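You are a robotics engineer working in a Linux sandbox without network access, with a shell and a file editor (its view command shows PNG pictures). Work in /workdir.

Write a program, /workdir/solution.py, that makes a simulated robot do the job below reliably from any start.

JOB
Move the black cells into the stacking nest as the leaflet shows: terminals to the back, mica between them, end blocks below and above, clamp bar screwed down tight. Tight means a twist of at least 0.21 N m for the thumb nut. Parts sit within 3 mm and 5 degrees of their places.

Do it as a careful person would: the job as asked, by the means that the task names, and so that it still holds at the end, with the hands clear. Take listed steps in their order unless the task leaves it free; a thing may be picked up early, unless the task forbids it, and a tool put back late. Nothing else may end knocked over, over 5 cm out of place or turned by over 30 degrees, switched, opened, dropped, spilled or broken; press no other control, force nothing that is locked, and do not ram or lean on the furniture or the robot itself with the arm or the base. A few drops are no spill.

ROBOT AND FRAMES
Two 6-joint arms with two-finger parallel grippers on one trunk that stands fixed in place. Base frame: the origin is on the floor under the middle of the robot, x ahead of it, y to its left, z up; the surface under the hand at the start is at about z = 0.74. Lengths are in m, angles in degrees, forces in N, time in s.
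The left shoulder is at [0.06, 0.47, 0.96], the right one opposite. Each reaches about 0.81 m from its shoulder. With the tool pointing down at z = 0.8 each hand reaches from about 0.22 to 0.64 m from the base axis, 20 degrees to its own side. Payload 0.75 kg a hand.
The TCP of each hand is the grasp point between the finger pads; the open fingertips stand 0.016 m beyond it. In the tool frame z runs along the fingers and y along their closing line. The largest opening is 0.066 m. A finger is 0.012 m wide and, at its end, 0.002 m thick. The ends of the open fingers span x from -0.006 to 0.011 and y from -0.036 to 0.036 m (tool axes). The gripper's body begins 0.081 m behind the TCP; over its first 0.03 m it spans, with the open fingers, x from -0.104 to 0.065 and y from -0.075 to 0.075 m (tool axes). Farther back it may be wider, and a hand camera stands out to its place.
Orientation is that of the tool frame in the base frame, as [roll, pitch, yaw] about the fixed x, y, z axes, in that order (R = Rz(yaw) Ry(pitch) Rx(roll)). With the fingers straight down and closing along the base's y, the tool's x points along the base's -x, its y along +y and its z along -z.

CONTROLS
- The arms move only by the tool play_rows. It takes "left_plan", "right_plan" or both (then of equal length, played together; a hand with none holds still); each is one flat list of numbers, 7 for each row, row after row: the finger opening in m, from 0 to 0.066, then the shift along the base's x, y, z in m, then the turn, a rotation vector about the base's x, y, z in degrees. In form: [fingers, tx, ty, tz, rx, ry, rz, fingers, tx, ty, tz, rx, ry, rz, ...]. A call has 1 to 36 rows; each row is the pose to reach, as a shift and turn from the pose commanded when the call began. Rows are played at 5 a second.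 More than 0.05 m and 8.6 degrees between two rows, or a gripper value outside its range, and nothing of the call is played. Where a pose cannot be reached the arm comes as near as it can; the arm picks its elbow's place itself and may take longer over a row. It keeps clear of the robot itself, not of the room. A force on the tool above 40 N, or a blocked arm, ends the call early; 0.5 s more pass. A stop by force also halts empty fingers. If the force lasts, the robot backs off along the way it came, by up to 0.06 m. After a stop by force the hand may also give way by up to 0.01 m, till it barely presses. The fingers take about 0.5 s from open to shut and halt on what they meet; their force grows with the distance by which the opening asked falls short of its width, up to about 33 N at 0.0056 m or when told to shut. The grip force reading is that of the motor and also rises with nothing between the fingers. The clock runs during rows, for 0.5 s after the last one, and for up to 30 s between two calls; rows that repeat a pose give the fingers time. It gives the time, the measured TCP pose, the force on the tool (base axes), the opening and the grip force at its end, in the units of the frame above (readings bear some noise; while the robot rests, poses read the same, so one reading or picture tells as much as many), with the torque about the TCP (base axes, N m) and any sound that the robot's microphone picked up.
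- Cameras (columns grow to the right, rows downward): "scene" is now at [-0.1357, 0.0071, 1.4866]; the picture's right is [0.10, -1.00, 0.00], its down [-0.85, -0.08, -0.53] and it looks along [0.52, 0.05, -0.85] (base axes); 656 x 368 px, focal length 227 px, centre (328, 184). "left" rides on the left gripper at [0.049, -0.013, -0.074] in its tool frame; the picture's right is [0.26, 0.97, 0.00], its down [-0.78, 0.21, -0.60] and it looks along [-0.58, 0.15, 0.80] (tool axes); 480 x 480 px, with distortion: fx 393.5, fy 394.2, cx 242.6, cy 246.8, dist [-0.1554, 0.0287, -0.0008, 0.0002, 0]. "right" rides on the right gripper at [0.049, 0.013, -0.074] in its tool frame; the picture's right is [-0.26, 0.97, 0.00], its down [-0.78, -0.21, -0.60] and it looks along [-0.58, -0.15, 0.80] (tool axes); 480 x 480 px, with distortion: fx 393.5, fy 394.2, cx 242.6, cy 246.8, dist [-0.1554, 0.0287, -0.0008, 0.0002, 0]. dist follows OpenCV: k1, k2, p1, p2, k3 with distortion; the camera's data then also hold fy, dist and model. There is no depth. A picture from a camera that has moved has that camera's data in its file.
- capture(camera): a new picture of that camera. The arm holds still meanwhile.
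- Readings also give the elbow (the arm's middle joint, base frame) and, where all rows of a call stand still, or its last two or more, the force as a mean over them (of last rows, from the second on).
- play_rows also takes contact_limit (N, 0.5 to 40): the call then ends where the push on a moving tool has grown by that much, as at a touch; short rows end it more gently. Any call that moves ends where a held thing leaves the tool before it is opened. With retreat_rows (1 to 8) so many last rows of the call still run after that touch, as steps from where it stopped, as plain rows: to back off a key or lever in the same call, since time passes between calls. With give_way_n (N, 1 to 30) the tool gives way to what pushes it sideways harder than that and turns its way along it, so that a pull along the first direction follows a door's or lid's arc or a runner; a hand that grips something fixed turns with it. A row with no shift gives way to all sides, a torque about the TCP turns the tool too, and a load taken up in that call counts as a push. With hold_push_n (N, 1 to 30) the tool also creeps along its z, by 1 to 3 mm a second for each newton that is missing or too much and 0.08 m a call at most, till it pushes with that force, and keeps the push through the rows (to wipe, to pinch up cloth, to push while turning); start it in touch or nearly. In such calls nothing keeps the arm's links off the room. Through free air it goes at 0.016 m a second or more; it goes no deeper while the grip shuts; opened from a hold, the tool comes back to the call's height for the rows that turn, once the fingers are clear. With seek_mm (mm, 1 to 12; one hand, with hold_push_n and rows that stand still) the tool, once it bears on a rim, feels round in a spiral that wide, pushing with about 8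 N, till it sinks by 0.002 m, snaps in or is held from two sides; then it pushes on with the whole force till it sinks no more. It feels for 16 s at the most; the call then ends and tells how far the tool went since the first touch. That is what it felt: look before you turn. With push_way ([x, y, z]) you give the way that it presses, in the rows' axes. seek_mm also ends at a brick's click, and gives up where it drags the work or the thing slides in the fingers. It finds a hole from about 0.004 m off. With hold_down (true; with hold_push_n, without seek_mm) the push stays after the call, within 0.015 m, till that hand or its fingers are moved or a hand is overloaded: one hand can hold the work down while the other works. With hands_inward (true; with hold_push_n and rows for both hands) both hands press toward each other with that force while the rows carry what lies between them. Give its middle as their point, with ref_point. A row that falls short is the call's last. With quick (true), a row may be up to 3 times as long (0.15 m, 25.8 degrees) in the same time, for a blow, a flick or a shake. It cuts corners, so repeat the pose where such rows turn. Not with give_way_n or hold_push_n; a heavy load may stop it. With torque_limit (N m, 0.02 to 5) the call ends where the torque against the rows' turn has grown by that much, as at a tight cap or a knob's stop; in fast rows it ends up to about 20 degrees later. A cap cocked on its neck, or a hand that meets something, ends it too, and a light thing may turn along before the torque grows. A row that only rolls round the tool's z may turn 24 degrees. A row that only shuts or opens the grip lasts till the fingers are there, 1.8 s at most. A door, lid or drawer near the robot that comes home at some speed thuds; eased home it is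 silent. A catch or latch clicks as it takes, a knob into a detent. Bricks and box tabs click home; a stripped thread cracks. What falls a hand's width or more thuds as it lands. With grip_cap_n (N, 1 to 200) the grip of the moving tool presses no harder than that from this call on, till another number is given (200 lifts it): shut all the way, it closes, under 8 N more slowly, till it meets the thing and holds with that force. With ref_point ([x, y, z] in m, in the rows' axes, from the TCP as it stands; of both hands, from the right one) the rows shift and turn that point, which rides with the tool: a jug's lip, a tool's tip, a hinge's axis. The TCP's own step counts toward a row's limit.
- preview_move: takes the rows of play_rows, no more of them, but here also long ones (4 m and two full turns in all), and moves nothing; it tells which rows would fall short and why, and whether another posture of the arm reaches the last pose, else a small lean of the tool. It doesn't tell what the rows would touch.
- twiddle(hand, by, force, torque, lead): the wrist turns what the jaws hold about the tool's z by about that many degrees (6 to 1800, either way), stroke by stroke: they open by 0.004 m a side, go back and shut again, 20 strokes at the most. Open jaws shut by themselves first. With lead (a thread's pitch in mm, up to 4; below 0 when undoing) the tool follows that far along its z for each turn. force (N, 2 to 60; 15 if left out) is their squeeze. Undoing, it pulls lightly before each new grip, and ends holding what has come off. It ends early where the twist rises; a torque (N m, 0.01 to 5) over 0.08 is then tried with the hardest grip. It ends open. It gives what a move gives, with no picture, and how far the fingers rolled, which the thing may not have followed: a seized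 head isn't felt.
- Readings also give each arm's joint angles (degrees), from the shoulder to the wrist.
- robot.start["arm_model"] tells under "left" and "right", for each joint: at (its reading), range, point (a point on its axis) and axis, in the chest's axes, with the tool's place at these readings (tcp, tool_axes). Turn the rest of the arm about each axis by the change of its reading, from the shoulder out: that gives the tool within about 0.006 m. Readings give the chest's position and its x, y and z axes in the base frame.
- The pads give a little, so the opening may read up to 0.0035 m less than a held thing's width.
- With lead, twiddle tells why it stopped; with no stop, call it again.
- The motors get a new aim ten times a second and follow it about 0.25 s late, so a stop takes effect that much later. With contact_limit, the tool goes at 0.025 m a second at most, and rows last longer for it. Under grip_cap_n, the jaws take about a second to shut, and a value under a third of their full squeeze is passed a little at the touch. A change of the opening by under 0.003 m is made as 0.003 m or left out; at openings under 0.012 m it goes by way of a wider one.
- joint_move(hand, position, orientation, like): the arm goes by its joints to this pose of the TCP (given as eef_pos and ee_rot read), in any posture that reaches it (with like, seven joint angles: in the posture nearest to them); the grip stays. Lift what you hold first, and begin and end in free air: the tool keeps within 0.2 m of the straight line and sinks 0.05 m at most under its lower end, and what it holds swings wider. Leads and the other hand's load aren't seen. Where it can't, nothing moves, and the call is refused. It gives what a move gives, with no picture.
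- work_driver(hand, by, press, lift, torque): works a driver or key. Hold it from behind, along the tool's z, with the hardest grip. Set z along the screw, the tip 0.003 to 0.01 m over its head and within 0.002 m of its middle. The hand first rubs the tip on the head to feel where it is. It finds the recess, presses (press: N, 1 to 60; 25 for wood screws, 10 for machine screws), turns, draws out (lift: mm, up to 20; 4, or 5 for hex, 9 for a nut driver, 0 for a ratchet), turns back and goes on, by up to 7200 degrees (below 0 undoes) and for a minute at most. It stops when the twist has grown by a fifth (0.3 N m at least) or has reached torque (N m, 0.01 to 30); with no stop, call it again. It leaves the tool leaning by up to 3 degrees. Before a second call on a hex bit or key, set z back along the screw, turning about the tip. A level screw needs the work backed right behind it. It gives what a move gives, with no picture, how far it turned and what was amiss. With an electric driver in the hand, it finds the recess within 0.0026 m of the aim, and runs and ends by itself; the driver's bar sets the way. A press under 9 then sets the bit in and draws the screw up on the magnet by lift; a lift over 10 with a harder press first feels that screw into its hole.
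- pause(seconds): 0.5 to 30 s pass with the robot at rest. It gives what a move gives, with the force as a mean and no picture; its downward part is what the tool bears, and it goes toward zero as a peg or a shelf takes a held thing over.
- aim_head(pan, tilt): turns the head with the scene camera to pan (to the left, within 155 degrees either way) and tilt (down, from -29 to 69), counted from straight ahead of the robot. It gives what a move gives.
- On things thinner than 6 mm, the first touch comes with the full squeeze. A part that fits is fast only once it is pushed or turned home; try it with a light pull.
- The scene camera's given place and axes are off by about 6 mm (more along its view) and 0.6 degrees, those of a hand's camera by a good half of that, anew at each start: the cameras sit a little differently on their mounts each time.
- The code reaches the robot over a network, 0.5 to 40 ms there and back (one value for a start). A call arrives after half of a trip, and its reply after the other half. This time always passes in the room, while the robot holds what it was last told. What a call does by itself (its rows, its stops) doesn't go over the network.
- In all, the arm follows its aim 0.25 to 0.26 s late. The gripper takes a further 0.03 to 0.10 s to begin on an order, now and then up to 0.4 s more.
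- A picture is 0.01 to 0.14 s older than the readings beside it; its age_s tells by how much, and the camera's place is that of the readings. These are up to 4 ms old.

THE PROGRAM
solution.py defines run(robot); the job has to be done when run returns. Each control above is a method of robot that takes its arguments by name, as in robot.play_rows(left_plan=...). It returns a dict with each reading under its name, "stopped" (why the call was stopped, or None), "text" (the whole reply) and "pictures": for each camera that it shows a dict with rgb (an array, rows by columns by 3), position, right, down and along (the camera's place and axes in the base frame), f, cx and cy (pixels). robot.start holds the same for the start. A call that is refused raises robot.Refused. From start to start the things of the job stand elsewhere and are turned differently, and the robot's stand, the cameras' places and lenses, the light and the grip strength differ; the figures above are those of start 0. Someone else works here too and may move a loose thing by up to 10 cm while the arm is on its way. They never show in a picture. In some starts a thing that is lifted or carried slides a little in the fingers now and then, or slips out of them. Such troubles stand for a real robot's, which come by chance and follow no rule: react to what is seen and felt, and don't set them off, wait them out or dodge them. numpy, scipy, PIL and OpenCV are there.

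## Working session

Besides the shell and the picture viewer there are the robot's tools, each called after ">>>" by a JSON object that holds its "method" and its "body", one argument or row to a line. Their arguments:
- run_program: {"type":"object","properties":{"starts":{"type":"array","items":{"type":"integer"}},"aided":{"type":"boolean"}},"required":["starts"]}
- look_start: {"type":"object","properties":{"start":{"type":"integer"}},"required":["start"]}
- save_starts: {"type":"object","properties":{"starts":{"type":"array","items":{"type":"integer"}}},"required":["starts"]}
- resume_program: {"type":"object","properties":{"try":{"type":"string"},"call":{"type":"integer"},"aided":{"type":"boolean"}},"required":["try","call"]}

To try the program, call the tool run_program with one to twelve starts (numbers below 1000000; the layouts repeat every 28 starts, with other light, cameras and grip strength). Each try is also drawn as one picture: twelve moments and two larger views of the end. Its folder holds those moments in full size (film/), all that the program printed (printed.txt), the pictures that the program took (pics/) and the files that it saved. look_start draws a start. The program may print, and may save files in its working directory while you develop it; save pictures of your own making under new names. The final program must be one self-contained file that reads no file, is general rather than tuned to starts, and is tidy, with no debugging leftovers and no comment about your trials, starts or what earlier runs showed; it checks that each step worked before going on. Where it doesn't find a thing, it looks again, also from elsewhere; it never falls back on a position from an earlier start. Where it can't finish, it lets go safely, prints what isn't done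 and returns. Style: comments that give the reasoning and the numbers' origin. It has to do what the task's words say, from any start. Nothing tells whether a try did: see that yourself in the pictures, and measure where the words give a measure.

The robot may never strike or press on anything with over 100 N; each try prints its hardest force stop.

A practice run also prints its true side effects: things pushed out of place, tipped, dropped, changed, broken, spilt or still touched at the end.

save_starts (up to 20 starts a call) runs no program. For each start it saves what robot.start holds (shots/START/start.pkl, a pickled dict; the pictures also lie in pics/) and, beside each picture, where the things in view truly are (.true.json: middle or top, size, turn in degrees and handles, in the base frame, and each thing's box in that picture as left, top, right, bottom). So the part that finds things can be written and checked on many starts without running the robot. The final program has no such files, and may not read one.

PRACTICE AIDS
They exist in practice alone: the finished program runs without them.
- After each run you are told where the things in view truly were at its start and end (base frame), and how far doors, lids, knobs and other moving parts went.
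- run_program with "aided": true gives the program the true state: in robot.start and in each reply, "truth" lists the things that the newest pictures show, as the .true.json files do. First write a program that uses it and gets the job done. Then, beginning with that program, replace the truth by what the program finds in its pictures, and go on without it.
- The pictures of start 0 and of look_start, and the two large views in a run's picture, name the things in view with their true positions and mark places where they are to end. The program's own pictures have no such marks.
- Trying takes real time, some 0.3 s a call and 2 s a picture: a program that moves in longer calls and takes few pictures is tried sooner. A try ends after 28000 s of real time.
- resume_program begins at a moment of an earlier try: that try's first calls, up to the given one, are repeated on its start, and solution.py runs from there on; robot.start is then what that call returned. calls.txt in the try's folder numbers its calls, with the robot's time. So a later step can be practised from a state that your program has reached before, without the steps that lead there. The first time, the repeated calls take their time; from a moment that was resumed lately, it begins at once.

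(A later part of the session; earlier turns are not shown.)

```bash
cd /workdir && sed -n '70,230p' runs/038_start80/printed.txt | grep -v "head " | cut -c1-230
```

```text
CHECKPOINT 0 call 13 t=34.8,28.0 cpu=9
  look4 c16 right fix 51/83 d=[ 4.   5.4 -1.4 -0.2  0.2  0.4] | 104/111 d=[-0.1  0.7 -0.4  0.3 -0.4  0.4]
    take block right lean33.0 tilt0.0 yaw0.0 x0.0 al-48.0 d-4.0 off [ 2.4  4.6 30.2  2.7  0.1  0.1]
  look5 c20 right fix 24/60 d=[ 0.1  0.4 -0.4  0.1 -0.  -0.1] | 101/111 d=[-0.1 -0.6  0.4  0.3  0.   0.2]
    take block right lean33.0 tilt0.0 yaw0.0 x-0.0 al-48.0 d-4.0 off [ 1.5  0.8 19.3  0.2  0.   0.4]
  look6 c22 right fix 26/59 d=[-0.1  0.1  0.  -0.   0.   0. ] | 103/112 d=[-0.  -0.1  0.   0.2  0.1 -0. ]
    take block right lean33.0 tilt0.0 yaw0.0 x-0.0 al-48.0 d-4.0 off [ 0.8  0.4 21.   0.   0.1  0.1]
    at grip [ 1.1  0.5 -0.8  0.2 -0.   0.3] touch False F[-2.5, -2.5, 1.3] T[-0.1, 0.06, -0.05] 
    opening 0.0517 28.6
  look7 c26 right fix 25/57 d=[ 0.1  0.   0.1 -0.   0.   0. ] | 41/50 d=[ 0.6 -2.1  1.  -0.   0.1 -0.2]
    held lean32.8 tilt-0.1 yaw-0.2 x2.0 al-47.0 d-3.6 at [-171.7, -142.3, 45.8, -5.5, -0.2, -1.5] 0.0517
    to seat 6.7 [ -4.  12. -10.   0. 180.] fall 9
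  look8 c29 right fix 42/44 d=[-1.4 -1.3 -2.  -0.3  0.8 -0.1] | 28/37 d=[ 0.1 -0.3  0.1 -0.  -0.  -0.1]
    held lean32.8 tilt-0.1 yaw-0.2 x2.2 al-47.0 d-3.5 at [-0.8, -3.0, 181.0, -10.8, 2.4, 178.5] 0.0515
  look9 c33 right fix 39/42 d=[-0.1 -0.7 -0.5 -0.   0.1 -0.1] | 15/30 d=[-1.   0.1 -1.4  0.7  2.4  0.9]
    held lean32.8 tilt-0.1 yaw-0.2 x2.2 al-47.0 d-3.5 at [-2.8, 1.1, 178.2, -11.7, 3.5, 179.0] 0.0515
  look10 c37 right fix 38/41 d=[-0.2 -0.5  0.   0.1  0.1 -0. ] | 21/35 d=[-1.   0.1 -1.4  0.7  2.3  0.9]
    held lean35.1 tilt-0.2 yaw0.9 x3.0 al-47.1 d-3.3 at [-0.7, 1.7, 182.8, -9.8, 4.0, 178.2] 0.0515
    to seat 7.5 [ -4.   8. -10.   0. 180.] fall 6
  look11 c41 right fix 38/40 d=[-0.2 -1.2 -0.1  0.1 -0.  -0. ] | 14/26 d=[-0.8  0.1 -1.1  0.4  0.7  0.4]
    held lean35.8 tilt-0.2 yaw1.4 x3.3 al-47.1 d-4.1 at [-3.1, -0.0, 173.3, -6.9, 3.5, 178.9] 0.0515
  look12 c45 right fix 38/40 d=[-0.3 -0.4  0.4  0.1  0.  -0.1] | 16/27 d=[-0.7  0.1 -0.9  0.3  0.6  0.3]
    held lean36.4 tilt-0.3 yaw1.8 x3.6 al-47.1 d-4.7 at [-0.7, -2.2, 171.1, -6.8, 3.3, 179.0] 0.0515
  look13 c48 right fix 37/38 d=[ 0.3 -0.2  0.2  0.  -0.1 -0. ] | 21/26 d=[-0.2  0.1 -0.2  0.1  0.6  0.1]
    held lean37.0 tilt-0.3 yaw2.0 x3.6 al-47.1 d-4.5 at [-0.8, 1.0, 175.8, -7.4, 4.1, 179.2] 0.0515
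      lower [ 1.4 -0.   6.7  0.2 -0.1 -0.1] F[6.4, 5.3, 1.4] T[-0.31, 0.22, -0.01] 
      lower [ 1.4  0.1  6.8  0.3 -0.4 -0.1] F[8.7, 6.7, 3.4] T[-0.73, 0.21, 0.08] 
      lower [ 2.   0.1  7.1  0.6 -0.1 -0.3] F[-4.6, -5.6, 11.8] T[-1.46, 0.33, -0.05] 
  look14 c53 right fix 0/1 d=[0. 0. 0. 0. 0. 0.] | 36/54 d=[-0.5  0.1  0.1 -0.6 -0.4  0.9]
    held lean49.1 tilt0.5 yaw-1.0 x2.0 al-76.3 d-8.6 at [1.5, -26.2, 155.6, 6.9, 6.3, -178.0] 0.0515
    entered -10 17 [  1.6 -26.7  25.1 -11.9  -0.3   1.2]
    caught
    to seat inf [0. 0. 0. 0. 0.] fall 0
    lay block [-185.0, -90.0, 12.7, 0.0, 0.0, 180.0] [11.5]
  look15 c56 right fix 0/0 d=[-0.4 -0.7 -1.  -0.2  0.  -0. ] | 42/62 d=[ 0.3 -0.5  0.3  1.2  0.8 -0.5]
    held lean49.9 tilt-1.2 yaw0.6 x1.3 al-64.3 d-7.3 at [-187.5, -76.7, 42.4, 1.0, 2.0, 178.6] 0.0515
  look16 c60 right fix 0/1 d=[-0.3  0.8  1.5  0.2 -0.1  0.3] | 47/57 d=[ 0. -0.  0.  0. -0. -0.]
    held lean49.8 tilt-1.2 yaw0.6 x1.3 al-64.3 d-7.3 at [-186.6, -89.8, 24.1, 0.1, -0.3, -179.9] 0.0515
      lower [ 2.   5.7  8.1  1.1 -1.   0.8] F[-4.2, -2.5, 8.5] T[0.01, -0.27, -0.07] 
      lower [ 2.1  5.8  7.9  1.2 -1.3  0.8] F[0.1, 0.8, 8.4] T[0.13, -0.27, 0.02] 
      lower [ 2.   5.7  7.8  1.  -1.5  1. ] F[0.2, 1.2, 5.2] T[0.3, -0.14, 0.14] 
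    laid [-181.9, -84.1, 19.6, -1.0, 1.5, -179.0] F[0.2, 1.2, 5.2] T[0.3, -0.14, 0.14] 
  look17 c66 right fix 9/45 d=[-1.5 -0.3 -7.6  0.3  0.5  0. ] | 67/96 d=[1.8 3.  1.5 0.7 0.2 3.4]
    rests [-180.1, -81.2, 7.5, -0.7, -0.2, -175.6] 0.66
  look18 c70 left fix 87/122 d=[-2.6 -0.8 -0.2 -0.2 -0.  -0.4] | 72/80 d=[-7.7 -6.2  0.5 -1.1 -0.1 -6.1]
    take block left lean30.0 tilt0.0 yaw180.0 x0.0 al48.0 d-4.0 off [ 8.5  6.4 21.   0.1  0.1  5.5]
  look19 c73 left fix 85/120 d=[-0.3  0.7  0.6  0.1 -0.2 -0.1] | 76/79 d=[ 0.3 -0.2  0.3  0.2  0.  -0.2]
    take block left lean30.0 tilt0.0 yaw180.0 x-0.0 al48.0 d-4.0 off [ 0.3  0.3 20.6  0.4  0.3  0.2]
    at grip [-0.4  0.7 -1.2  0.1  0.   0.1] touch False F[-3.2, 6.1, 1.7] T[-0.04, 0.03, 0.03] 
    opening 0.0515 28.9
  look20 c77 left fix 51/62 d=[-0.3  0.3  0.3  0.1  0.  -0.1] | 66/70 d=[ 0.1 -1.1  0.5  0.1 -0.4  1.1]
    held lean29.6 tilt0.5 yaw-179.0 x-1.9 al48.0 d-4.0 at [-190.9, -85.8, 40.2, 4.7, 0.2, 176.8] 0.0515
    to seat 8.0 [ -4. -16. -10.  -8. 180.] fall 16
  look21 c79 left fix 71/74 d=[ 1.   0.4  1.  -0.1 -0.2 -0.3] | 80/81 d=[ 0.7  1.4  1.2 -0.3  1.4 -0.6]
    held lean31.0 tilt0.4 yaw-179.7 x0.0 al48.1 d-1.4 at [1.6, 8.6, 162.7, 11.9, 1.4, -178.6] 0.0515
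    to seat 7.3 [ -4. -16. -10.  -4. 180.] fall 11
  look22 c83 left fix 44/44 d=[-0.1  0.3 -0.   0.1  0.2  0.1] | 52/57 d=[ 0.1 -0.1  0.2  0.  -0.  -0.1]
    held lean31.0 tilt0.4 yaw-179.7 x-0.0 al48.1 d-1.2 at [-0.6, -3.8, 185.6, 16.1, 4.0, -179.0] 0.0515
      lower [ 0.8  4.8 -9.7  1.   0.9  0.7] F[-7.3, 7.7, 0.2] T[-0.2, 0.03, -0.08] 
      lower [ 0.7  1.7 -2.6  0.2  0.3  0.3] F[-9.0, 10.1, 2.3] T[-0.12, 0.11, -0.14] 
  look23 c86 left fix 147/160 d=[-0.3 -0.9 -0.6 -0.   0.1 -0.1] | 85/103 d=[ 0.4 -0.   5.5  2.  -8.8 -0.3]
    held lean4.2 tilt-2.1 yaw180.0 x-0.1 al47.4 d-3.1 at [3.1, -8.0, 103.9, 37.1, 4.3, -179.5] 0.0515
    entered 5 15 [  3.1  -7.1 -21.8 -26.5   1.8  -3.2]
    caught
    to seat inf [0. 0. 0. 0. 0.] fall 0
    lay block [-106.3, 35.7, 20.1, 0.0, 0.0, 179.6] [12.5]
Trouble: no free way for the left arm
  look24 c89 left fix 131/153 d=[ 0.5 -0.4 -0.3 -0.1  0.   0.1] | 56/74 d=[-2.9  1.4  2.8  2.2 -1.3  2.8]
    held lean2.9 tilt-2.0 yaw-177.1 x-0.3 al32.4 d-1.3 at [-57.8, 7.7, 127.8, 24.7, -10.0, 178.2] 0.0515
    lay block [-106.3, 0.1, 20.0, -0.0, 0.0, -0.2] [11.9]
  look25 c92 left fix 79/140 d=[-1.3  2.1 -0.7  0.6  0.1 -0.3] | 134/150 d=[  7.   -0.   10.3   0.7 -16.4   0.1]
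    held lean-13.5 tilt-0.7 yaw-180.0 x-0.1 al39.8 d-1.9 at [-107.4, -3.2, 35.8, 17.5, 1.7, 2.7] 0.0515
    STOP F[-2.6, 1.3, 2.5] T[0.1, -0.49, 0.27] stopped in row 21 (left hand): the force on the tool passed its limit at 41 N (the readings are from after the stop); the commanded pose is now the measured one
Trouble: the left arm was stopped on its way: stopped in row 21 (left hand): the force on the tool passed its limit at 41 N (the readings are from after the stop); the commanded pose is now the measured one
  look26 c96 left fix 67/75 d=[-0.5 -0.  -1.1  0.2 -0.1 -0.2] | 104/155 d=[-1.1 -0.3 -0.4 -2.   2.3 -1.5]
    held lean-11.1 tilt2.3 yaw179.0 x0.4 al38.7 d-0.5 at [-99.0, -5.1, 111.3, -3.7, 2.2, 5.0] 0.0515
    lay block [-185.0, -90.0, 6.0, -0.0, 0.0, -0.0] [11.5]
  look27 c98 left fix 24/30 d=[-0.1  0.7 -0.1  0.2  0.  -0.3] | 102/104 d=[ 1.1  0.4  0.8  0.4 -2.2  1.2]
    held lean-13.4 tilt1.6 yaw-179.9 x0.0 al40.0 d-1.5 at [-188.2, -89.8, 30.3, 2.7, -0.3, -1.2] 0.0515
  look28 c101 left fix 0/0 d=[-0.2 -0.1 -0.  -0.   0.1  0. ] | 105/106 d=[0.2 0.  0.1 0.  0.  0. ]
    held lean-13.3 tilt1.6 yaw-179.9 x0.0 al40.2 d-1.5 at [-185.0, -91.1, 19.1, -0.0, 0.2, -0.1] 0.0515
      lower [-0.9  0.6 -1.1  0.3  0.4  0.3] F[-2.7, 2.9, 2.3] T[-0.06, 0.02, -0.03] 
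    laid [-185.7, -89.3, 4.7, 0.3, 0.4, 0.3] F[-2.7, 2.9, 2.3] T[-0.06, 0.02, -0.03] 
  look29 c105 left fix 0/0 d=[-0.2 -0.8  1.7 -0.4  0.   0. ] | 142/153 d=[ 0.6 -0.9 -2.6 -0.1  0.5 -0.1]
    rests [-185.1, -90.3, 8.4, -4.2, 0.5, 0.2] 0.9
  look30 c108 scene fix 474/557 d=[ 6.   3.  -3.8 -0.3  0.1 -0. ]
  look31 c110 left fix 125/149 d=[ 0.1  0.6 -2.   0.1 -0.1  0.4] | 155/174 d=[ 1.4 -0.4 -1.1  0.9  2.  -0.5]
  look32 c112 left fix 137/167 d=[ 0.  -0.1  0.2 -0.   0.  -0. ] | 129/131 d=[0.3 1.1 0.2 0.3 1.6 0. ]
  look33 c114 left fix 400/454 d=[ 0.6 -0.4  0.1 -0.1 -0.   0.1] | 124/136 d=[ 0.4 -1.7 -0.4 -0.2  1.2  0.2]
  look34 c116 left fix 674/760 d=[ 0.3 -0.5  0.1 -0.1 -0.   0.1] | 22/26 d=[-0.7  0.4  0.1 -0.2  0.2 -0. ]
  look35 c119 right fix 125/165 d=[-0.8  2.5  2.6  0.6 -0.2  0.1] | 94/96 d=[ 0.8  1.1 -1.4  0.   2.5 -0.2]
  look36 c121 right fix 286/415 d=[ 1.4 -0.4  1.6 -0.3 -0.1 -0.1] | 99/103 d=[-0.  -0.1 -0.3  0.6  0.6  0.2]
    missing []
CHECKPOINT 0 call 121 t=241.3,247.9 cpu=65
  look37 c124 left fix 96/115 d=[-0.2  0.1  2.   0.1 -0.5 -0.5] | 100/108 d=[ 1.7  1.9 -0.6  0.5 -0.4 -0.3]
    take block left lean36.0 tilt0.0 yaw0.0 x-0.0 al-48.0 d-4.0 off [ 4.   0.9 28.1  0.3  0.5  0.5]
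  look38 c128 left fix 102/126 d=[ 0.4  0.5  0.1  0.  -0.1  0. ] | 93/111 d=[ 0.  -0.3  0.1  0.2 -0.  -0.1]
    take block left lean36.0 tilt0.0 yaw0.0 x-0.0 al-48.0 d-4.0 off [ 3.5  0.3 22.9  0.4  0.6  0.3]
  look39 c132 left fix 98/123 d=[-0.  -0.   0.2 -0.  -0.  -0. ] | 109/114 d=[ 0.1 -0.   0.1  0.1 -0.1  0.1]
    take block left lean36.0 tilt0.0 yaw0.0 x-0.0 al-48.0 d-4.0 off [ 0.1  1.  20.2  0.2  0.1  0.3]
    at grip [ 0.6  0.6 -1.3 -0.  -0.1  0.2] touch False F[-1.1, 1.4, 1.4] T[0.08, 0.04, -0.04] 
    opening 0.0515 28.8
  look40 c137 left fix 41/50 d=[-0.  -0.1  0.2 -0.  -0.  -0. ] | 69/70 d=[-0.2  0.5  1.   0.3 -1.  -0.5]
    held lean35.1 tilt-0.5 yaw-0.2 x-0.6 al-46.8 d-5.3 at [-183.2, -88.4, 39.8, -3.6, 0.1, 0.8] 0.0515
    to seat inf [0. 0. 0. 0. 0.] fall 0
    lay block [-185.0, -90.0, 8.4, -0.0, 0.0, -0.0] [11.4]
  look41 c141 left fix 53/61 d=[-0.   0.4 -0.4  0.1  0.  -0. ] | 73/75 d=[-0.   0.   0.1 -0.  -0.   0. ]
    held lean35.0 tilt-0.5 yaw-0.2 x-0.6 al-46.7 d-5.3 at [-182.8, -90.2, 39.3, -0.1, -0.2, 0.2] 0.0515
  look42 c145 left fix 69/77 d=[ 0.1 -0.1  0.  -0.1 -0.   0.1] | 86/87 d=[-0.   0.   0.1 -0.  -0.1  0.1]
    held lean35.0 tilt-0.4 yaw-0.2 x-0.6 al-46.7 d-5.3 at [-184.6, -91.3, 20.0, -0.5, -0.1, -0.1] 0.0515
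      lower [ 1.7 -2.5  5.8 -0.4 -0.2  0.2] F[-4.1, 6.0, 2.0] T[-0.08, 0.06, -0.04] 
      lower [ 2.5 -2.5  4.8 -0.8 -0.5  0.2] F[2.9, -4.7, 4.4] T[0.01, -0.05, -0.06] 
      lower [ 1.8 -1.9  4.8 -0.5 -0.5 -0. ] F[1.4, -2.3, 7.1] T[-0.26, -0.19, 0.03] 
    laid [-183.0, -92.0, 12.8, -0.5, -0.5, -0.0] F[1.4, -2.3, 7.1] T[-0.26, -0.19, 0.03] 
  look43 c151 left fix 89/102 d=[ 0.2  0.   0.2 -0.  -0.  -0. ] | 118/124 d=[ 0.3  0.6 -0.3  1.3 -0.6  0.5]
    rests [-182.7, -91.4, 10.9, -3.0, -0.7, 0.5] 0.91
  look44 c155 right fix 81/122 d=[ 3.1  3.   5.4  1.  -0.1  0.8] | 0/82 d=[-0.  0. -0.  0.  0.  0.]
Trouble: a block isn't where it was
      candidate block [-163.  -72.] 0 0.98
        fit 40 40 [-154.3, -73.6, 6.1, 0.1, 0.1, 0.1]
  look45 c159 scene fix 477/563 d=[ 8.3  1.2 -3.4 -0.2  0.2  0. ]
  look46 c161 left fix 129/151 d=[ 0.  -0.3 -2.2 -0.1  0.1  0.3] | 157/174 d=[ 0.1 -0.4 -1.1  0.5  1.8 -0.1]
  look47 c163 left fix 142/170 d=[-0.2 -0.  -0.4  0.   0.1  0. ] | 128/130 d=[-0.2  0.3  0.   0.3  1.5  0. ]
  look48 c165 left fix 415/471 d=[ 0.5 -0.7  0.4 -0.1 -0.1  0.1] | 133/137 d=[ 0.3 -0.   0.2 -0.   1.  -0.1]
  look49 c167 left fix 677/758 d=[ 0.3 -0.1  0.2 -0.1  0.   0.1] | 20/26 d=[-0.2 -0.2  0.1 -0.1  0.2 -0.1]
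  look50 c170 right fix 182/260 d=[ 0.7  2.5 -1.3  0.2 -0.  -0.1] | 78/85 d=[-0.2  0.4 -1.4 -0.5  2.1 -0.3]
  look51 c172 right fix 275/414 d=[-0.5 -1.3  1.1 -0.2  0.3 -0.1] | 98/102 d=[-0.7  0.  -0.2  0.2  0.5 -0.1]
    missing []
CHECKPOINT 0 call 172 t=349.0,355.7 cpu=92
```

```bash
cd /workdir && sed -n '730,868p' runs/038_start80/printed.txt | grep -v "head " | cut -c1-170
```

```text
    stroke 6 0 F[-9.7, 5.2, -0.3] T[0.04, -0.21, 0.07]  [ 1.5  2.  -0.7] 22 22
    stroke 7 0 F[-4.7, 2.2, -0.4] T[-0.08, -0.12, 0.11]  [-0.4  0.2 -0.7] 22 22
    stroke 8 0 F[-6.7, 4.2, -0.7] T[-0.14, -0.28, 0.09]  [ 1.   1.4 -0.8] 22 22
  look203 c726 left fix 186/217 d=[-0.1 -0.1 -0.2  0.   0.  -0. ] | 33/41 d=[ 0.  -0.   0.1  0.   0.  -0. ]
    nut [0.0, 97.0, 170.0, 0.0, 0.0, -0.0] 0.717391304347826
    stroke 9 0 F[-7.7, 4.0, -1.1] T[-0.1, -0.12, 0.12]  [ 0.2  0.8 -0.7] 22 22
    stroke 10 0 F[-6.7, 3.6, 0.1] T[0.11, -0.33, 0.09]  [-0.2  0.1 -0.5] 22 22
    stroke 11 0 F[-7.0, 2.2, 0.4] T[-0.01, -0.29, 0.1]  [-0.5  0.2 -0.5] 22 22
    stroke 12 0 F[-7.2, 4.0, 0.2] T[-0.03, -0.29, 0.08]  [-0.1 -0.1 -0.8] 22 22
  look204 c743 left fix 185/220 d=[-0.   0.1 -0.  -0.   0.   0. ] | 37/44 d=[-0.1 -0.  -0.2 -0.  -0.   0. ]
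    nut [-0.1, 97.0, 168.0, -0.0, -0.0, 0.0] 0.7551020408163265
    stroke 13 0 F[-8.8, 5.4, 0.1] T[0.0, -0.35, 0.08]  [ 0.3  1.  -0.6] 22 22
    stroke 14 0 F[-7.3, 3.3, 0.0] T[-0.18, -0.3, 0.14]  [-0.8 -0.7 -0.4] 22 22
    stroke 15 0 F[-6.3, 2.8, -0.8] T[-0.06, -0.26, 0.1]  [ 0.  -0.1 -0.8] 22 22
    STOP F[2.5, 0.2, 4.3] T[0.01, 0.12, -0.22] stopped in row 28 (left hand): the torque grew by the amount asked; the commanded pose is now the measured one
    stroke 16 0 F[-1.4, 0.2, 0.3] T[0.01, -0.42, 0.27]  [ 0.3 -0.4 -1.1] 20 22
  look205 c762 left fix 184/215 d=[-0.1 -0.1 -0.1  0.   0.  -0. ] | 44/58 d=[ 0.1  0.   0.1 -0.   0.  -0. ]
    nut [0.1, 97.0, 166.3, -0.0, 0.0, -0.0] 0.6984126984126984
    stroke 17 5 F[5.5, -3.3, -1.1] T[0.25, 0.0, 0.21]  [-2.3  0.4  0.2] 10 22
    stroke 18 4 F[-9.1, 5.2, 2.5] T[0.24, 0.2, 0.34]  [-6.9  3.5 -0.4] 10 22
  look206 c776 left fix 176/213 d=[ 0.  -0.1  0.2 -0.  -0.  -0. ] | 47/61 d=[ 0.   0.  -0.1 -0.   0.  -0. ]
    nut [0.0, 97.0, 166.2, -0.0, 0.0, -0.0] 0.7121212121212122
    stroke 19 3 F[-7.7, 5.0, 3.8] T[0.14, 0.21, 0.28]  [-6.1  3.4  0.2] 10 22
  look207 c783 left fix 180/212 d=[-0.   0.1 -0.1 -0.   0.  -0. ] | 43/57 d=[ 0.  0.  0. -0.  0. -0.]
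    nut [0.0, 97.0, 166.3, -0.0, 0.0, -0.0] 0.6935483870967742
    stroke 20 2 F[-9.1, 7.1, 3.4] T[0.34, 0.19, 0.45]  [-6.8  3.1 -0.3] 10 22
  look208 c790 left fix 179/214 d=[ 0.1  0.1  0.3  0.  -0.  -0. ] | 46/60 d=[ 0.1 -0.  -0.  -0.   0.  -0. ]
    nut [0.1, 97.0, 166.3, -0.0, 0.0, -0.0] 0.7076923076923077
    twists [0.29, 0.42, 0.4, 0.36, 0.56, 0.62, 0.44]
    stroke 21 1 F[-19.5, 11.2, 8.0] T[0.38, 0.18, 0.44]  [-7.8  2.4 -0.5] 7 22
CHECKPOINT 15 call 803 t=1763.6,1324.7 cpu=422
  look209 c806 right fix 96/103 d=[ 0.2 -0.6  0.6 -0.1 -0.1  0.1] | 70/72 d=[-0.6  3.1 -0.4 -0.  -0.1 -0.5]
    take nut right lean-24.0 tilt0.0 yaw-18.0 x0.0 al0.0 d0.0 off [ 6.   1.6 31.5  3.6  0.5  1.3]
  look210 c810 right fix 88/106 d=[ 0.8 -1.3 -0.4 -0.2 -0.1  0. ] | 68/72 d=[ 0.4  0.1 -0.4 -0.1 -0.1 -0.1]
    take nut right lean-24.0 tilt0.0 yaw-18.0 x0.0 al0.0 d-0.0 off [ 0.8  4.5 15.6  0.3  0.4  0.2]
  look211 c813 right fix 147/150 d=[ 0.  -0.4  0.1  0.   0.  -0. ] | 71/72 d=[ 0.  -0.2  0.2  0.1 -0.   0.1]
    take nut right lean-24.0 tilt0.0 yaw-18.0 x0.0 al-0.0 d-0.0 off [ 1.8  0.1 19.6  0.1  0.   0.2]
  look212 c815 right fix 137/151 d=[ 0.1 -0.1  0.1  0.   0.  -0. ] | 70/72 d=[-0.1 -0.  -0.2 -0.1 -0.1 -0.2]
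    take nut right lean-24.0 tilt0.0 yaw-18.0 x-0.0 al0.0 d-0.0 off [ 1.5  0.1 19.9  0.4  0.1  0.3]
    at grip [ 1.4 -0.6  1.7  0.1 -0.2 -0.1] touch False F[-3.0, -5.7, 2.2] T[-0.1, 0.05, 0.01] 
    opening 0.0287 29.2
  look213 c819 right fix 189/204 d=[ 0.1  0.1 -0.6  0.1 -0.   0.1] | 60/66 d=[ 1.  -2.5  0.5  0.3 -0.1 -0.6]
    held lean-24.3 tilt-0.0 yaw-0.7 x2.5 al-0.6 d1.7 at [-176.6, 123.3, 48.0, 0.5, -0.7, -17.8] 0.0287
    to seat 0.0 [0. 0. 0. 0. 0.] fall 1
  look214 c821 right fix 305/384 d=[ 3.3  1.9  0.8  0.   0.2 -0.3] | 50/58 d=[-0.1  0.   0.   0.   0.   0. ]
    held lean-24.3 tilt-0.0 yaw-0.7 x2.5 al-0.6 d1.7 at [2.3, -95.4, 195.5, 0.5, 0.1, -0.2] 0.0287
  look215 c824 right fix 328/405 d=[ 0.3 -0.  -0.1 -0.1  0.   0.1] | 51/58 d=[ 0. -0.  0. -0.  0.  0.]
    held lean-24.3 tilt-0.0 yaw-0.7 x2.5 al-0.6 d1.7 at [-1.1, -98.1, 186.0, 0.1, 0.2, 0.1] 0.0287
  look216 c828 right fix 341/400 d=[-0.1  0.   0.2 -0.   0.  -0. ] | 48/58 d=[-0.  0.  0.  0.  0.  0.]
    held lean-24.3 tilt-0.0 yaw-0.7 x2.4 al-0.6 d1.7 at [-0.1, -96.0, 184.9, 0.1, 0.2, -0.2] 0.0287
  look217 c831 right fix 358/427 d=[ 0.2 -0.   0.   0.   0.   0. ] | 50/58 d=[ 0. -0.  0. -0.  0. -0.]
    held lean-24.3 tilt-0.0 yaw-0.7 x2.4 al-0.6 d1.7 at [-0.9, -97.3, 187.3, 0.2, -0.2, 0.0] 0.0287
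  look218 c835 right fix 340/402 d=[ 0.  -0.   0.1 -0.  -0.   0. ] | 51/59 d=[-0.  0.  0. -0.  0.  0.]
    held lean-24.2 tilt-0.0 yaw-0.7 x2.4 al-0.6 d1.7 at [-0.2, -97.8, 185.4, 0.1, -0.1, -0.0] 0.0287
      lower [ 1.   0.2 -1.3 -0.  -0.3 -0.5] F[0.7, 0.3, 0.6] T[0.13, 0.05, -0.04] 
  look219 c837 right fix 334/409 d=[ 0.3 -0.1  0.1 -0.   0.  -0.1] | 41/55 d=[ 0.3  0.1  0.2  0.  -0.   0. ]
    held lean-24.3 tilt-0.0 yaw-0.7 x2.3 al-0.9 d1.8 at [-0.0, -97.2, 174.0, 0.1, -0.2, -0.6] 0.0287
    entered 6 5 [-0.  -0.2 -1.5  0.1 -0.2 -0.6]
    release [-0.0, -97.2, 174.0, 0.1, -0.2, -0.6] F[0.7, 0.3, 0.6] T[0.13, 0.05, -0.04]  room [12.6] [ 32.1  52.9  45.1  19.4  68.6 115.6]
  look220 c840 right fix 401/481 d=[ 0.2 -0.  -0.1 -0.   0.  -0. ] | 69/69 d=[-0.1 -0.1 -0.8 -0.  -0.3  0. ]
    rests [-0.1, -97.1, 173.7, -0.0, -0.3, 0.0] 0.93
CHECKPOINT 16 call 841 t=1769.7,1813.4 cpu=429
  look221 c843 right fix 378/406 d=[-0.4 -5.6 -2.2  0.   0.5 -0.6] | 50/69 d=[ 0.1 -0.   0.3 -0.  -0.  -0. ]
    nut [0.1, -97.0, 174.1, -0.0, -0.0, -0.0] 0.6756756756756757
  look222 c847 right fix 354/378 d=[ 0.  -0.3  0.   0.  -0.  -0. ] | 53/68 d=[ 0.  0.  0. -0. -0. -0.]
    nut [0.0, -97.0, 174.1, -0.0, -0.0, -0.0] 0.726027397260274
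    stroke 0 0 F[-10.4, -12.8, 0.2] T[0.1, 0.05, 0.1]  [  5.8 -10.3  -1.4] 22 22
  look223 c856 right fix 353/378 d=[ 0.1 -0.1 -0.1  0.   0.  -0. ] | 45/63 d=[ 0.   0.  -0.1 -0.   0.  -0. ]
    nut [0.0, -97.0, 173.6, -0.0, 0.0, -0.0] 0.6617647058823529
    stroke 1 0 F[-12.3, -13.9, 0.0] T[0.22, 0.03, 0.09]  [ 3.3 -7.2 -1.9] 22 22
  look224 c863 right fix 352/381 d=[-0.1 -0.2  0.2 -0.   0.  -0. ] | 48/65 d=[ 0.  0. -0. -0.  0. -0.]
    nut [0.0, -97.0, 173.1, -0.0, 0.0, -0.0] 0.6857142857142857
    stroke 2 0 F[-12.0, -12.7, -1.1] T[0.12, -0.19, 0.06]  [ 3.9 -7.8 -1.7] 22 22
  look225 c870 right fix 334/362 d=[ 0.1 -0.  -0.2  0.  -0.   0. ] | 52/64 d=[ 0. -0.  0. -0. -0. -0.]
    nut [0.0, -97.0, 172.7, -0.0, -0.0, -0.0] 0.7536231884057971
    stroke 3 0 F[-10.7, -11.9, 0.9] T[0.31, -0.06, 0.1]  [ 3.9 -7.5 -1.8] 22 22
  look226 c877 right fix 343/367 d=[-0.1 -0.3 -0.3 -0.   0.1 -0. ] | 48/63 d=[ 0.1 -0.   0.1 -0.   0.  -0. ]
    nut [0.1, -97.0, 172.3, -0.0, 0.0, -0.0] 0.7058823529411765
    stroke 4 0 F[-12.4, -13.6, 0.1] T[0.06, -0.14, 0.1]  [ 3.5 -8.6 -1.3] 22 22
  look227 c884 right fix 348/370 d=[ 0.2 -0.1 -0.1  0.   0.  -0. ] | 48/65 d=[ 0.   0.  -0.1 -0.   0.  -0. ]
    nut [0.0, -97.0, 171.7, -0.0, 0.0, -0.0] 0.6857142857142857
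    stroke 5 0 F[-12.7, -13.5, 0.4] T[0.26, -0.06, 0.1]  [ 4.2 -9.5 -1.6] 22 22
  look228 c891 right fix 343/363 d=[-0.1 -0.4  0.3 -0.   0.   0. ] | 44/65 d=[ 0.  0.  0. -0.  0. -0.]
    nut [0.0, -97.0, 171.3, -0.0, 0.0, -0.0] 0.6285714285714286
    stroke 6 0 F[-9.2, -11.9, -0.8] T[0.12, 0.04, 0.14]  [  5.9 -11.1  -1.4] 22 22
  look229 c900 right fix 340/363 d=[-0.  -0.4 -0.3 -0.   0.  -0.1] | 63/67 d=[ 0.1  0.1  0.  -0.  -0.  -0. ]
    nut [0.1, -96.9, 170.9, -0.0, -0.0, -0.0] 0.875
    stroke 7 0 F[-12.0, -13.6, 0.9] T[0.24, 0.02, 0.1]  [ 4.8 -9.8 -1.5] 22 22
  look230 c909 right fix 343/367 d=[-0.1  0.1  0.1  0.  -0.   0. ] | 60/64 d=[ 0.   0.1 -0.1 -0.  -0.  -0. ]
    nut [0.0, -96.9, 170.3, -0.0, -0.0, -0.0] 0.8695652173913043
    stroke 8 0 F[-12.4, -14.6, 1.5] T[0.27, 0.06, 0.07]  [ 4.  -9.1 -1.4] 22 22
  look231 c916 right fix 344/369 d=[ 0.1 -0.1 -0.2  0.  -0.  -0. ] | 62/64 d=[ 0.   0.2  0.2 -0.1 -0.  -0. ]
    nut [0.0, -96.8, 170.0, -0.1, -0.0, -0.0] 0.8985507246376812
    stroke 9 5 F[15.5, 11.2, -6.4] T[0.25, -0.27, 0.01]  [ 7.7 -1.  -0. ] 10 22
  look232 c923 right fix 346/372 d=[-0.1 -0.  -0.   0.   0.  -0. ] | 58/64 d=[ 0.   0.2 -0.4 -0.1 -0.  -0. ]
    nut [0.0, -96.8, 169.7, -0.1, -0.0, -0.0] 0.8405797101449275
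    stroke 10 4 F[15.6, 12.6, -4.2] T[-0.02, 0.08, 0.06]  [ 6.8 -2.1 -0.7] 10 22
  look233 c930 right fix 352/375 d=[ 0.2 -0.2  0.   0.  -0.  -0. ] | 63/64 d=[ 0.   0.2 -0.2 -0.1 -0.  -0. ]
    nut [0.0, -96.8, 169.5, -0.1, -0.0, -0.0] 0.9130434782608695
    stroke 11 3 F[19.1, 13.1, -8.4] T[0.19, -0.16, 0.01]  [ 6.6 -0.5 -0.3] 10 22
    stroke 12 2 F[18.1, 14.1, -4.2] T[0.08, -0.01, 0.02]  [ 7.9 -1.  -0.5] 10 22
  look234 c941 right fix 347/371 d=[-0.1 -0.1 -0.  -0.   0.  -0. ] | 64/65 d=[ 0.1  0.2 -0.5 -0.1 -0.  -0. ]
    nut [0.1, -96.8, 169.0, -0.1, -0.0, -0.0] 0.9142857142857143
    twists [0.1, 0.07, 0.11, 0.1, 0.12, 0.08, 0.08]
    stroke 13 1 F[22.3, 18.1, -5.7] T[0.18, 0.02, 0.08]  [5.4 0.4 0.3] 7 22
    stroke 14 0 F[-13.1, -15.4, 2.0] T[0.27, 0.04, 0.04]  [ 3.6 -8.4 -2. ] 22 22
  look235 c959 right fix 346/371 d=[ 0.  -0.2 -0.1 -0.   0.   0. ] | 66/66 d=[ 0.   0.2  0.  -0.1 -0.  -0. ]
    nut [0.0, -96.8, 168.6, -0.1, -0.0, -0.0] 0.9295774647887324
    stroke 15 5 F[14.5, 10.9, -3.4] T[0.11, 0.11, 0.03]  [ 5.8 -2.5 -0.2] 10 22
    stroke 16 4 F[20.3, 14.7, -4.9] T[0.05, -0.03, 0.04]  [ 8.3 -1.2 -0.6] 10 22
  look236 c970 right fix 345/370 d=[-0.  -0.2  0.  -0.   0.  -0. ] | 60/63 d=[ 0.   0.2 -0.6 -0.1 -0.  -0. ]
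    nut [0.1, -96.8, 168.0, -0.1, -0.0, -0.0] 0.8823529411764706
    stroke 17 3 F[18.5, 13.4, -3.9] T[0.01, 0.03, 0.01]  [ 7.3 -0.7 -0.5] 10 22
  look237 c978 right fix 347/371 d=[ 0.1 -0.1 -0.2 -0.  -0.  -0. ] | 63/63 d=[ 0.   0.2 -0.3 -0.1 -0.  -0. ]
    nut [0.0, -96.8, 167.7, -0.1, -0.0, -0.0] 0.9264705882352942
    stroke 18 2 F[19.9, 13.0, -4.5] T[0.03, 0.02, 0.02]  [ 7.7 -1.2 -0.3] 10 22
  look238 c985 right fix 351/373 d=[-0.  -0.1 -0.1  0.   0.  -0. ] | 63/64 d=[ 0.1  0.2 -0.2 -0.1 -0.  -0. ]
    nut [0.1, -96.8, 167.6, -0.1, -0.0, -0.0] 0.9130434782608695
    twists [0.1, 0.07, 0.11, 0.1, 0.12, 0.08, 0.08, 0.13, 0.08, 0.05, 0.09, 0.1, 0.05, 0.06]
    stroke 19 1 F[18.1, 12.5, 0.1] T[0.19, 0.06, 0.06]  [ 5.5  1.2 -0. ] 7 22
    stroke 20 0 F[-8.8, -10.1, 2.5] T[0.06, 0.01, 0.02]  [  5.5 -10.9  -1.3] 22 22
  look239 c1004 right fix 347/374 d=[-0.1 -0.3  0.  -0.   0.   0. ] | 57/65 d=[ 0.   0.2 -0.2 -0.1 -0.  -0. ]
    nut [0.0, -96.8, 167.0, -0.1, -0.0, -0.0] 0.8142857142857143
    stroke 21 5 F[19.2, 14.1, 0.3] T[0.17, 0.11, 0.03]  [ 8.2 -1.4 -0.4] 10 22
  look240 c1013 right fix 346/370 d=[ 0.2  0.  -0.1  0.  -0.  -0. ] | 61/62 d=[ 0.   0.2 -0.2 -0.1 -0.  -0. ]
    nut [0.0, -96.8, 166.8, -0.1, -0.0, -0.0] 0.9104477611940298
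    stroke 22 4 F[18.2, 14.1, -5.1] T[0.14, 0.02, 0.04]  [ 6.5 -0.8  0.1] 10 22
    STOP F[-4.5, -3.9, -2.4] T[0.0, -0.14, -0.45] stopped in row 9 (right hand): the force on the tool passed its limit at 40 N (the readings are from after the stop); th
    stroke 23 3 F[11.2, 9.1, -2.3] T[-0.13, -0.03, -0.08]  [8.7 1.  1.1] 9 22
  look241 c1027 right fix 346/365 d=[-0.4 -0.6 -0.1 -0.1  0.1 -0. ] | 53/60 d=[ 0.   0.2 -0.2 -0.1 -0.  -0. ]
    nut [0.0, -96.8, 166.6, -0.1, -0.0, -0.0] 0.8153846153846154
    STOP F[2.7, 2.9, -6.0] T[0.13, -0.27, -0.3] stopped in row 6 (right hand): the force on the tool passed its limit at 40 N (the readings are from after the stop); the 
    stroke 24 2 F[13.4, 9.7, -3.8] T[0.05, 0.25, 0.18]  [8.9 6.4 0.5] 6 22
  look242 c1037 right fix 349/370 d=[ 0.1 -0.2  0.1  0.  -0.  -0. ] | 59/64 d=[ 0.   0.2 -0.  -0.1 -0.  -0. ]
    nut [0.0, -96.8, 166.5, -0.1, -0.0, -0.0] 0.855072463768116
    STOP F[4.6, 4.1, -6.9] T[0.07, 0.01, 0.02] stopped in row 8 (right hand): the force on the tool passed its limit at 40 N (the readings are from after the stop); the c
Trouble: stopped while tightening a nut: stopped in row 8 (right hand): the force on the tool passed its limit at 40 N (the readings are from after the stop); the command
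```

```bash
cd /workdir && cat lg.py && python3 lg.py 038_start80 1828 1870 2>&1 | cut -c1-220 | head -40
```

```text
import pickle,sys,numpy as np
np.set_printoptions(linewidth=220,suppress=True,precision=1)
L=pickle.load(open(f'runs/{sys.argv[1]}/log.pkl','rb'))[0]
t0,t1=float(sys.argv[2]),float(sys.argv[3])
for e in L:
    if t0<=e['t']<=t1: print(e['t'],e['arm'][0],'start',e['start'],'goal',e['goal'],'q',e['q'],e['force'],(e['stopped'] or '')[:40])
1828.0 r start [ 29.6  58.9  36.5  29.7  75.5 -80.2] goal [ 29.7  58.7  36.4  29.7  75.7 -79.9] q [ 29.7  58.7  36.5  29.6  75.5 -79.5] [6.8, 3.1, -0.4] 
1836.2 r start [ 29.8  58.5  36.9  29.6  75.6 -79.3] goal [ 50.8  62.2  30.  -35.3  80.9  80.4] q [ 49.8  61.6  31.2 -35.2  80.8  80.4] [-10.4, -12.8, 0.2] 
1838.7 r start [ 51.   61.8  30.8 -35.2  80.7  80.6] goal [ 51.   61.7  28.  -35.   83.1  79.1] q [ 51.   61.9  28.3 -34.7  82.6  79.3] [-5.5, -7.3, -0.5] 
1844.9 r start [ 51.   61.9  28.3 -34.7  82.6  79.3] goal [ 29.7  58.4  34.1  29.4  77.8 -78.5] q [ 29.6  59.1  32.6  29.5  79.  -78. ] [-8.3, -3.7, -1.0] 
1846.8 r start [ 29.7  59.   32.8  29.3  78.9 -77.9] goal [ 29.7  58.6  36.6  29.7  75.6 -79.9] q [ 29.6  58.6  36.5  29.5  76.  -80.2] [8.3, 4.8, 0.9] 
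1854.3 r start [ 29.7  58.6  36.5  29.5  76.2 -80.1] goal [ 50.8  62.2  30.  -35.3  81.   80.3] q [ 50.   61.6  31.1 -34.9  81.1  80.5] [-12.3, -13.9, 0.0] 
1856.6 r start [ 50.7  61.6  30.9 -34.9  80.3  80.4] goal [ 50.7  61.6  28.  -34.7  82.7  78.9] q [ 50.5  62.1  28.3 -34.   82.2  78.5] [-4.1, -7.5, -2.8] 
1862.7 r start [ 50.5  62.1  28.3 -34.   82.2  78.5] goal [ 29.7  58.4  34.3  29.4  77.7 -78.6] q [ 29.6  58.8  33.3  29.2  78.5 -78.3] [-6.8, -3.9, -1.0] 
1864.9 r start [ 29.7  58.7  33.4  29.2  78.4 -78.3] goal [ 29.7  58.7  36.6  29.7  75.5 -80. ] q [ 29.6  58.9  36.2  29.6  76.  -80.1] [0.8, 0.5, 0.8] 
```

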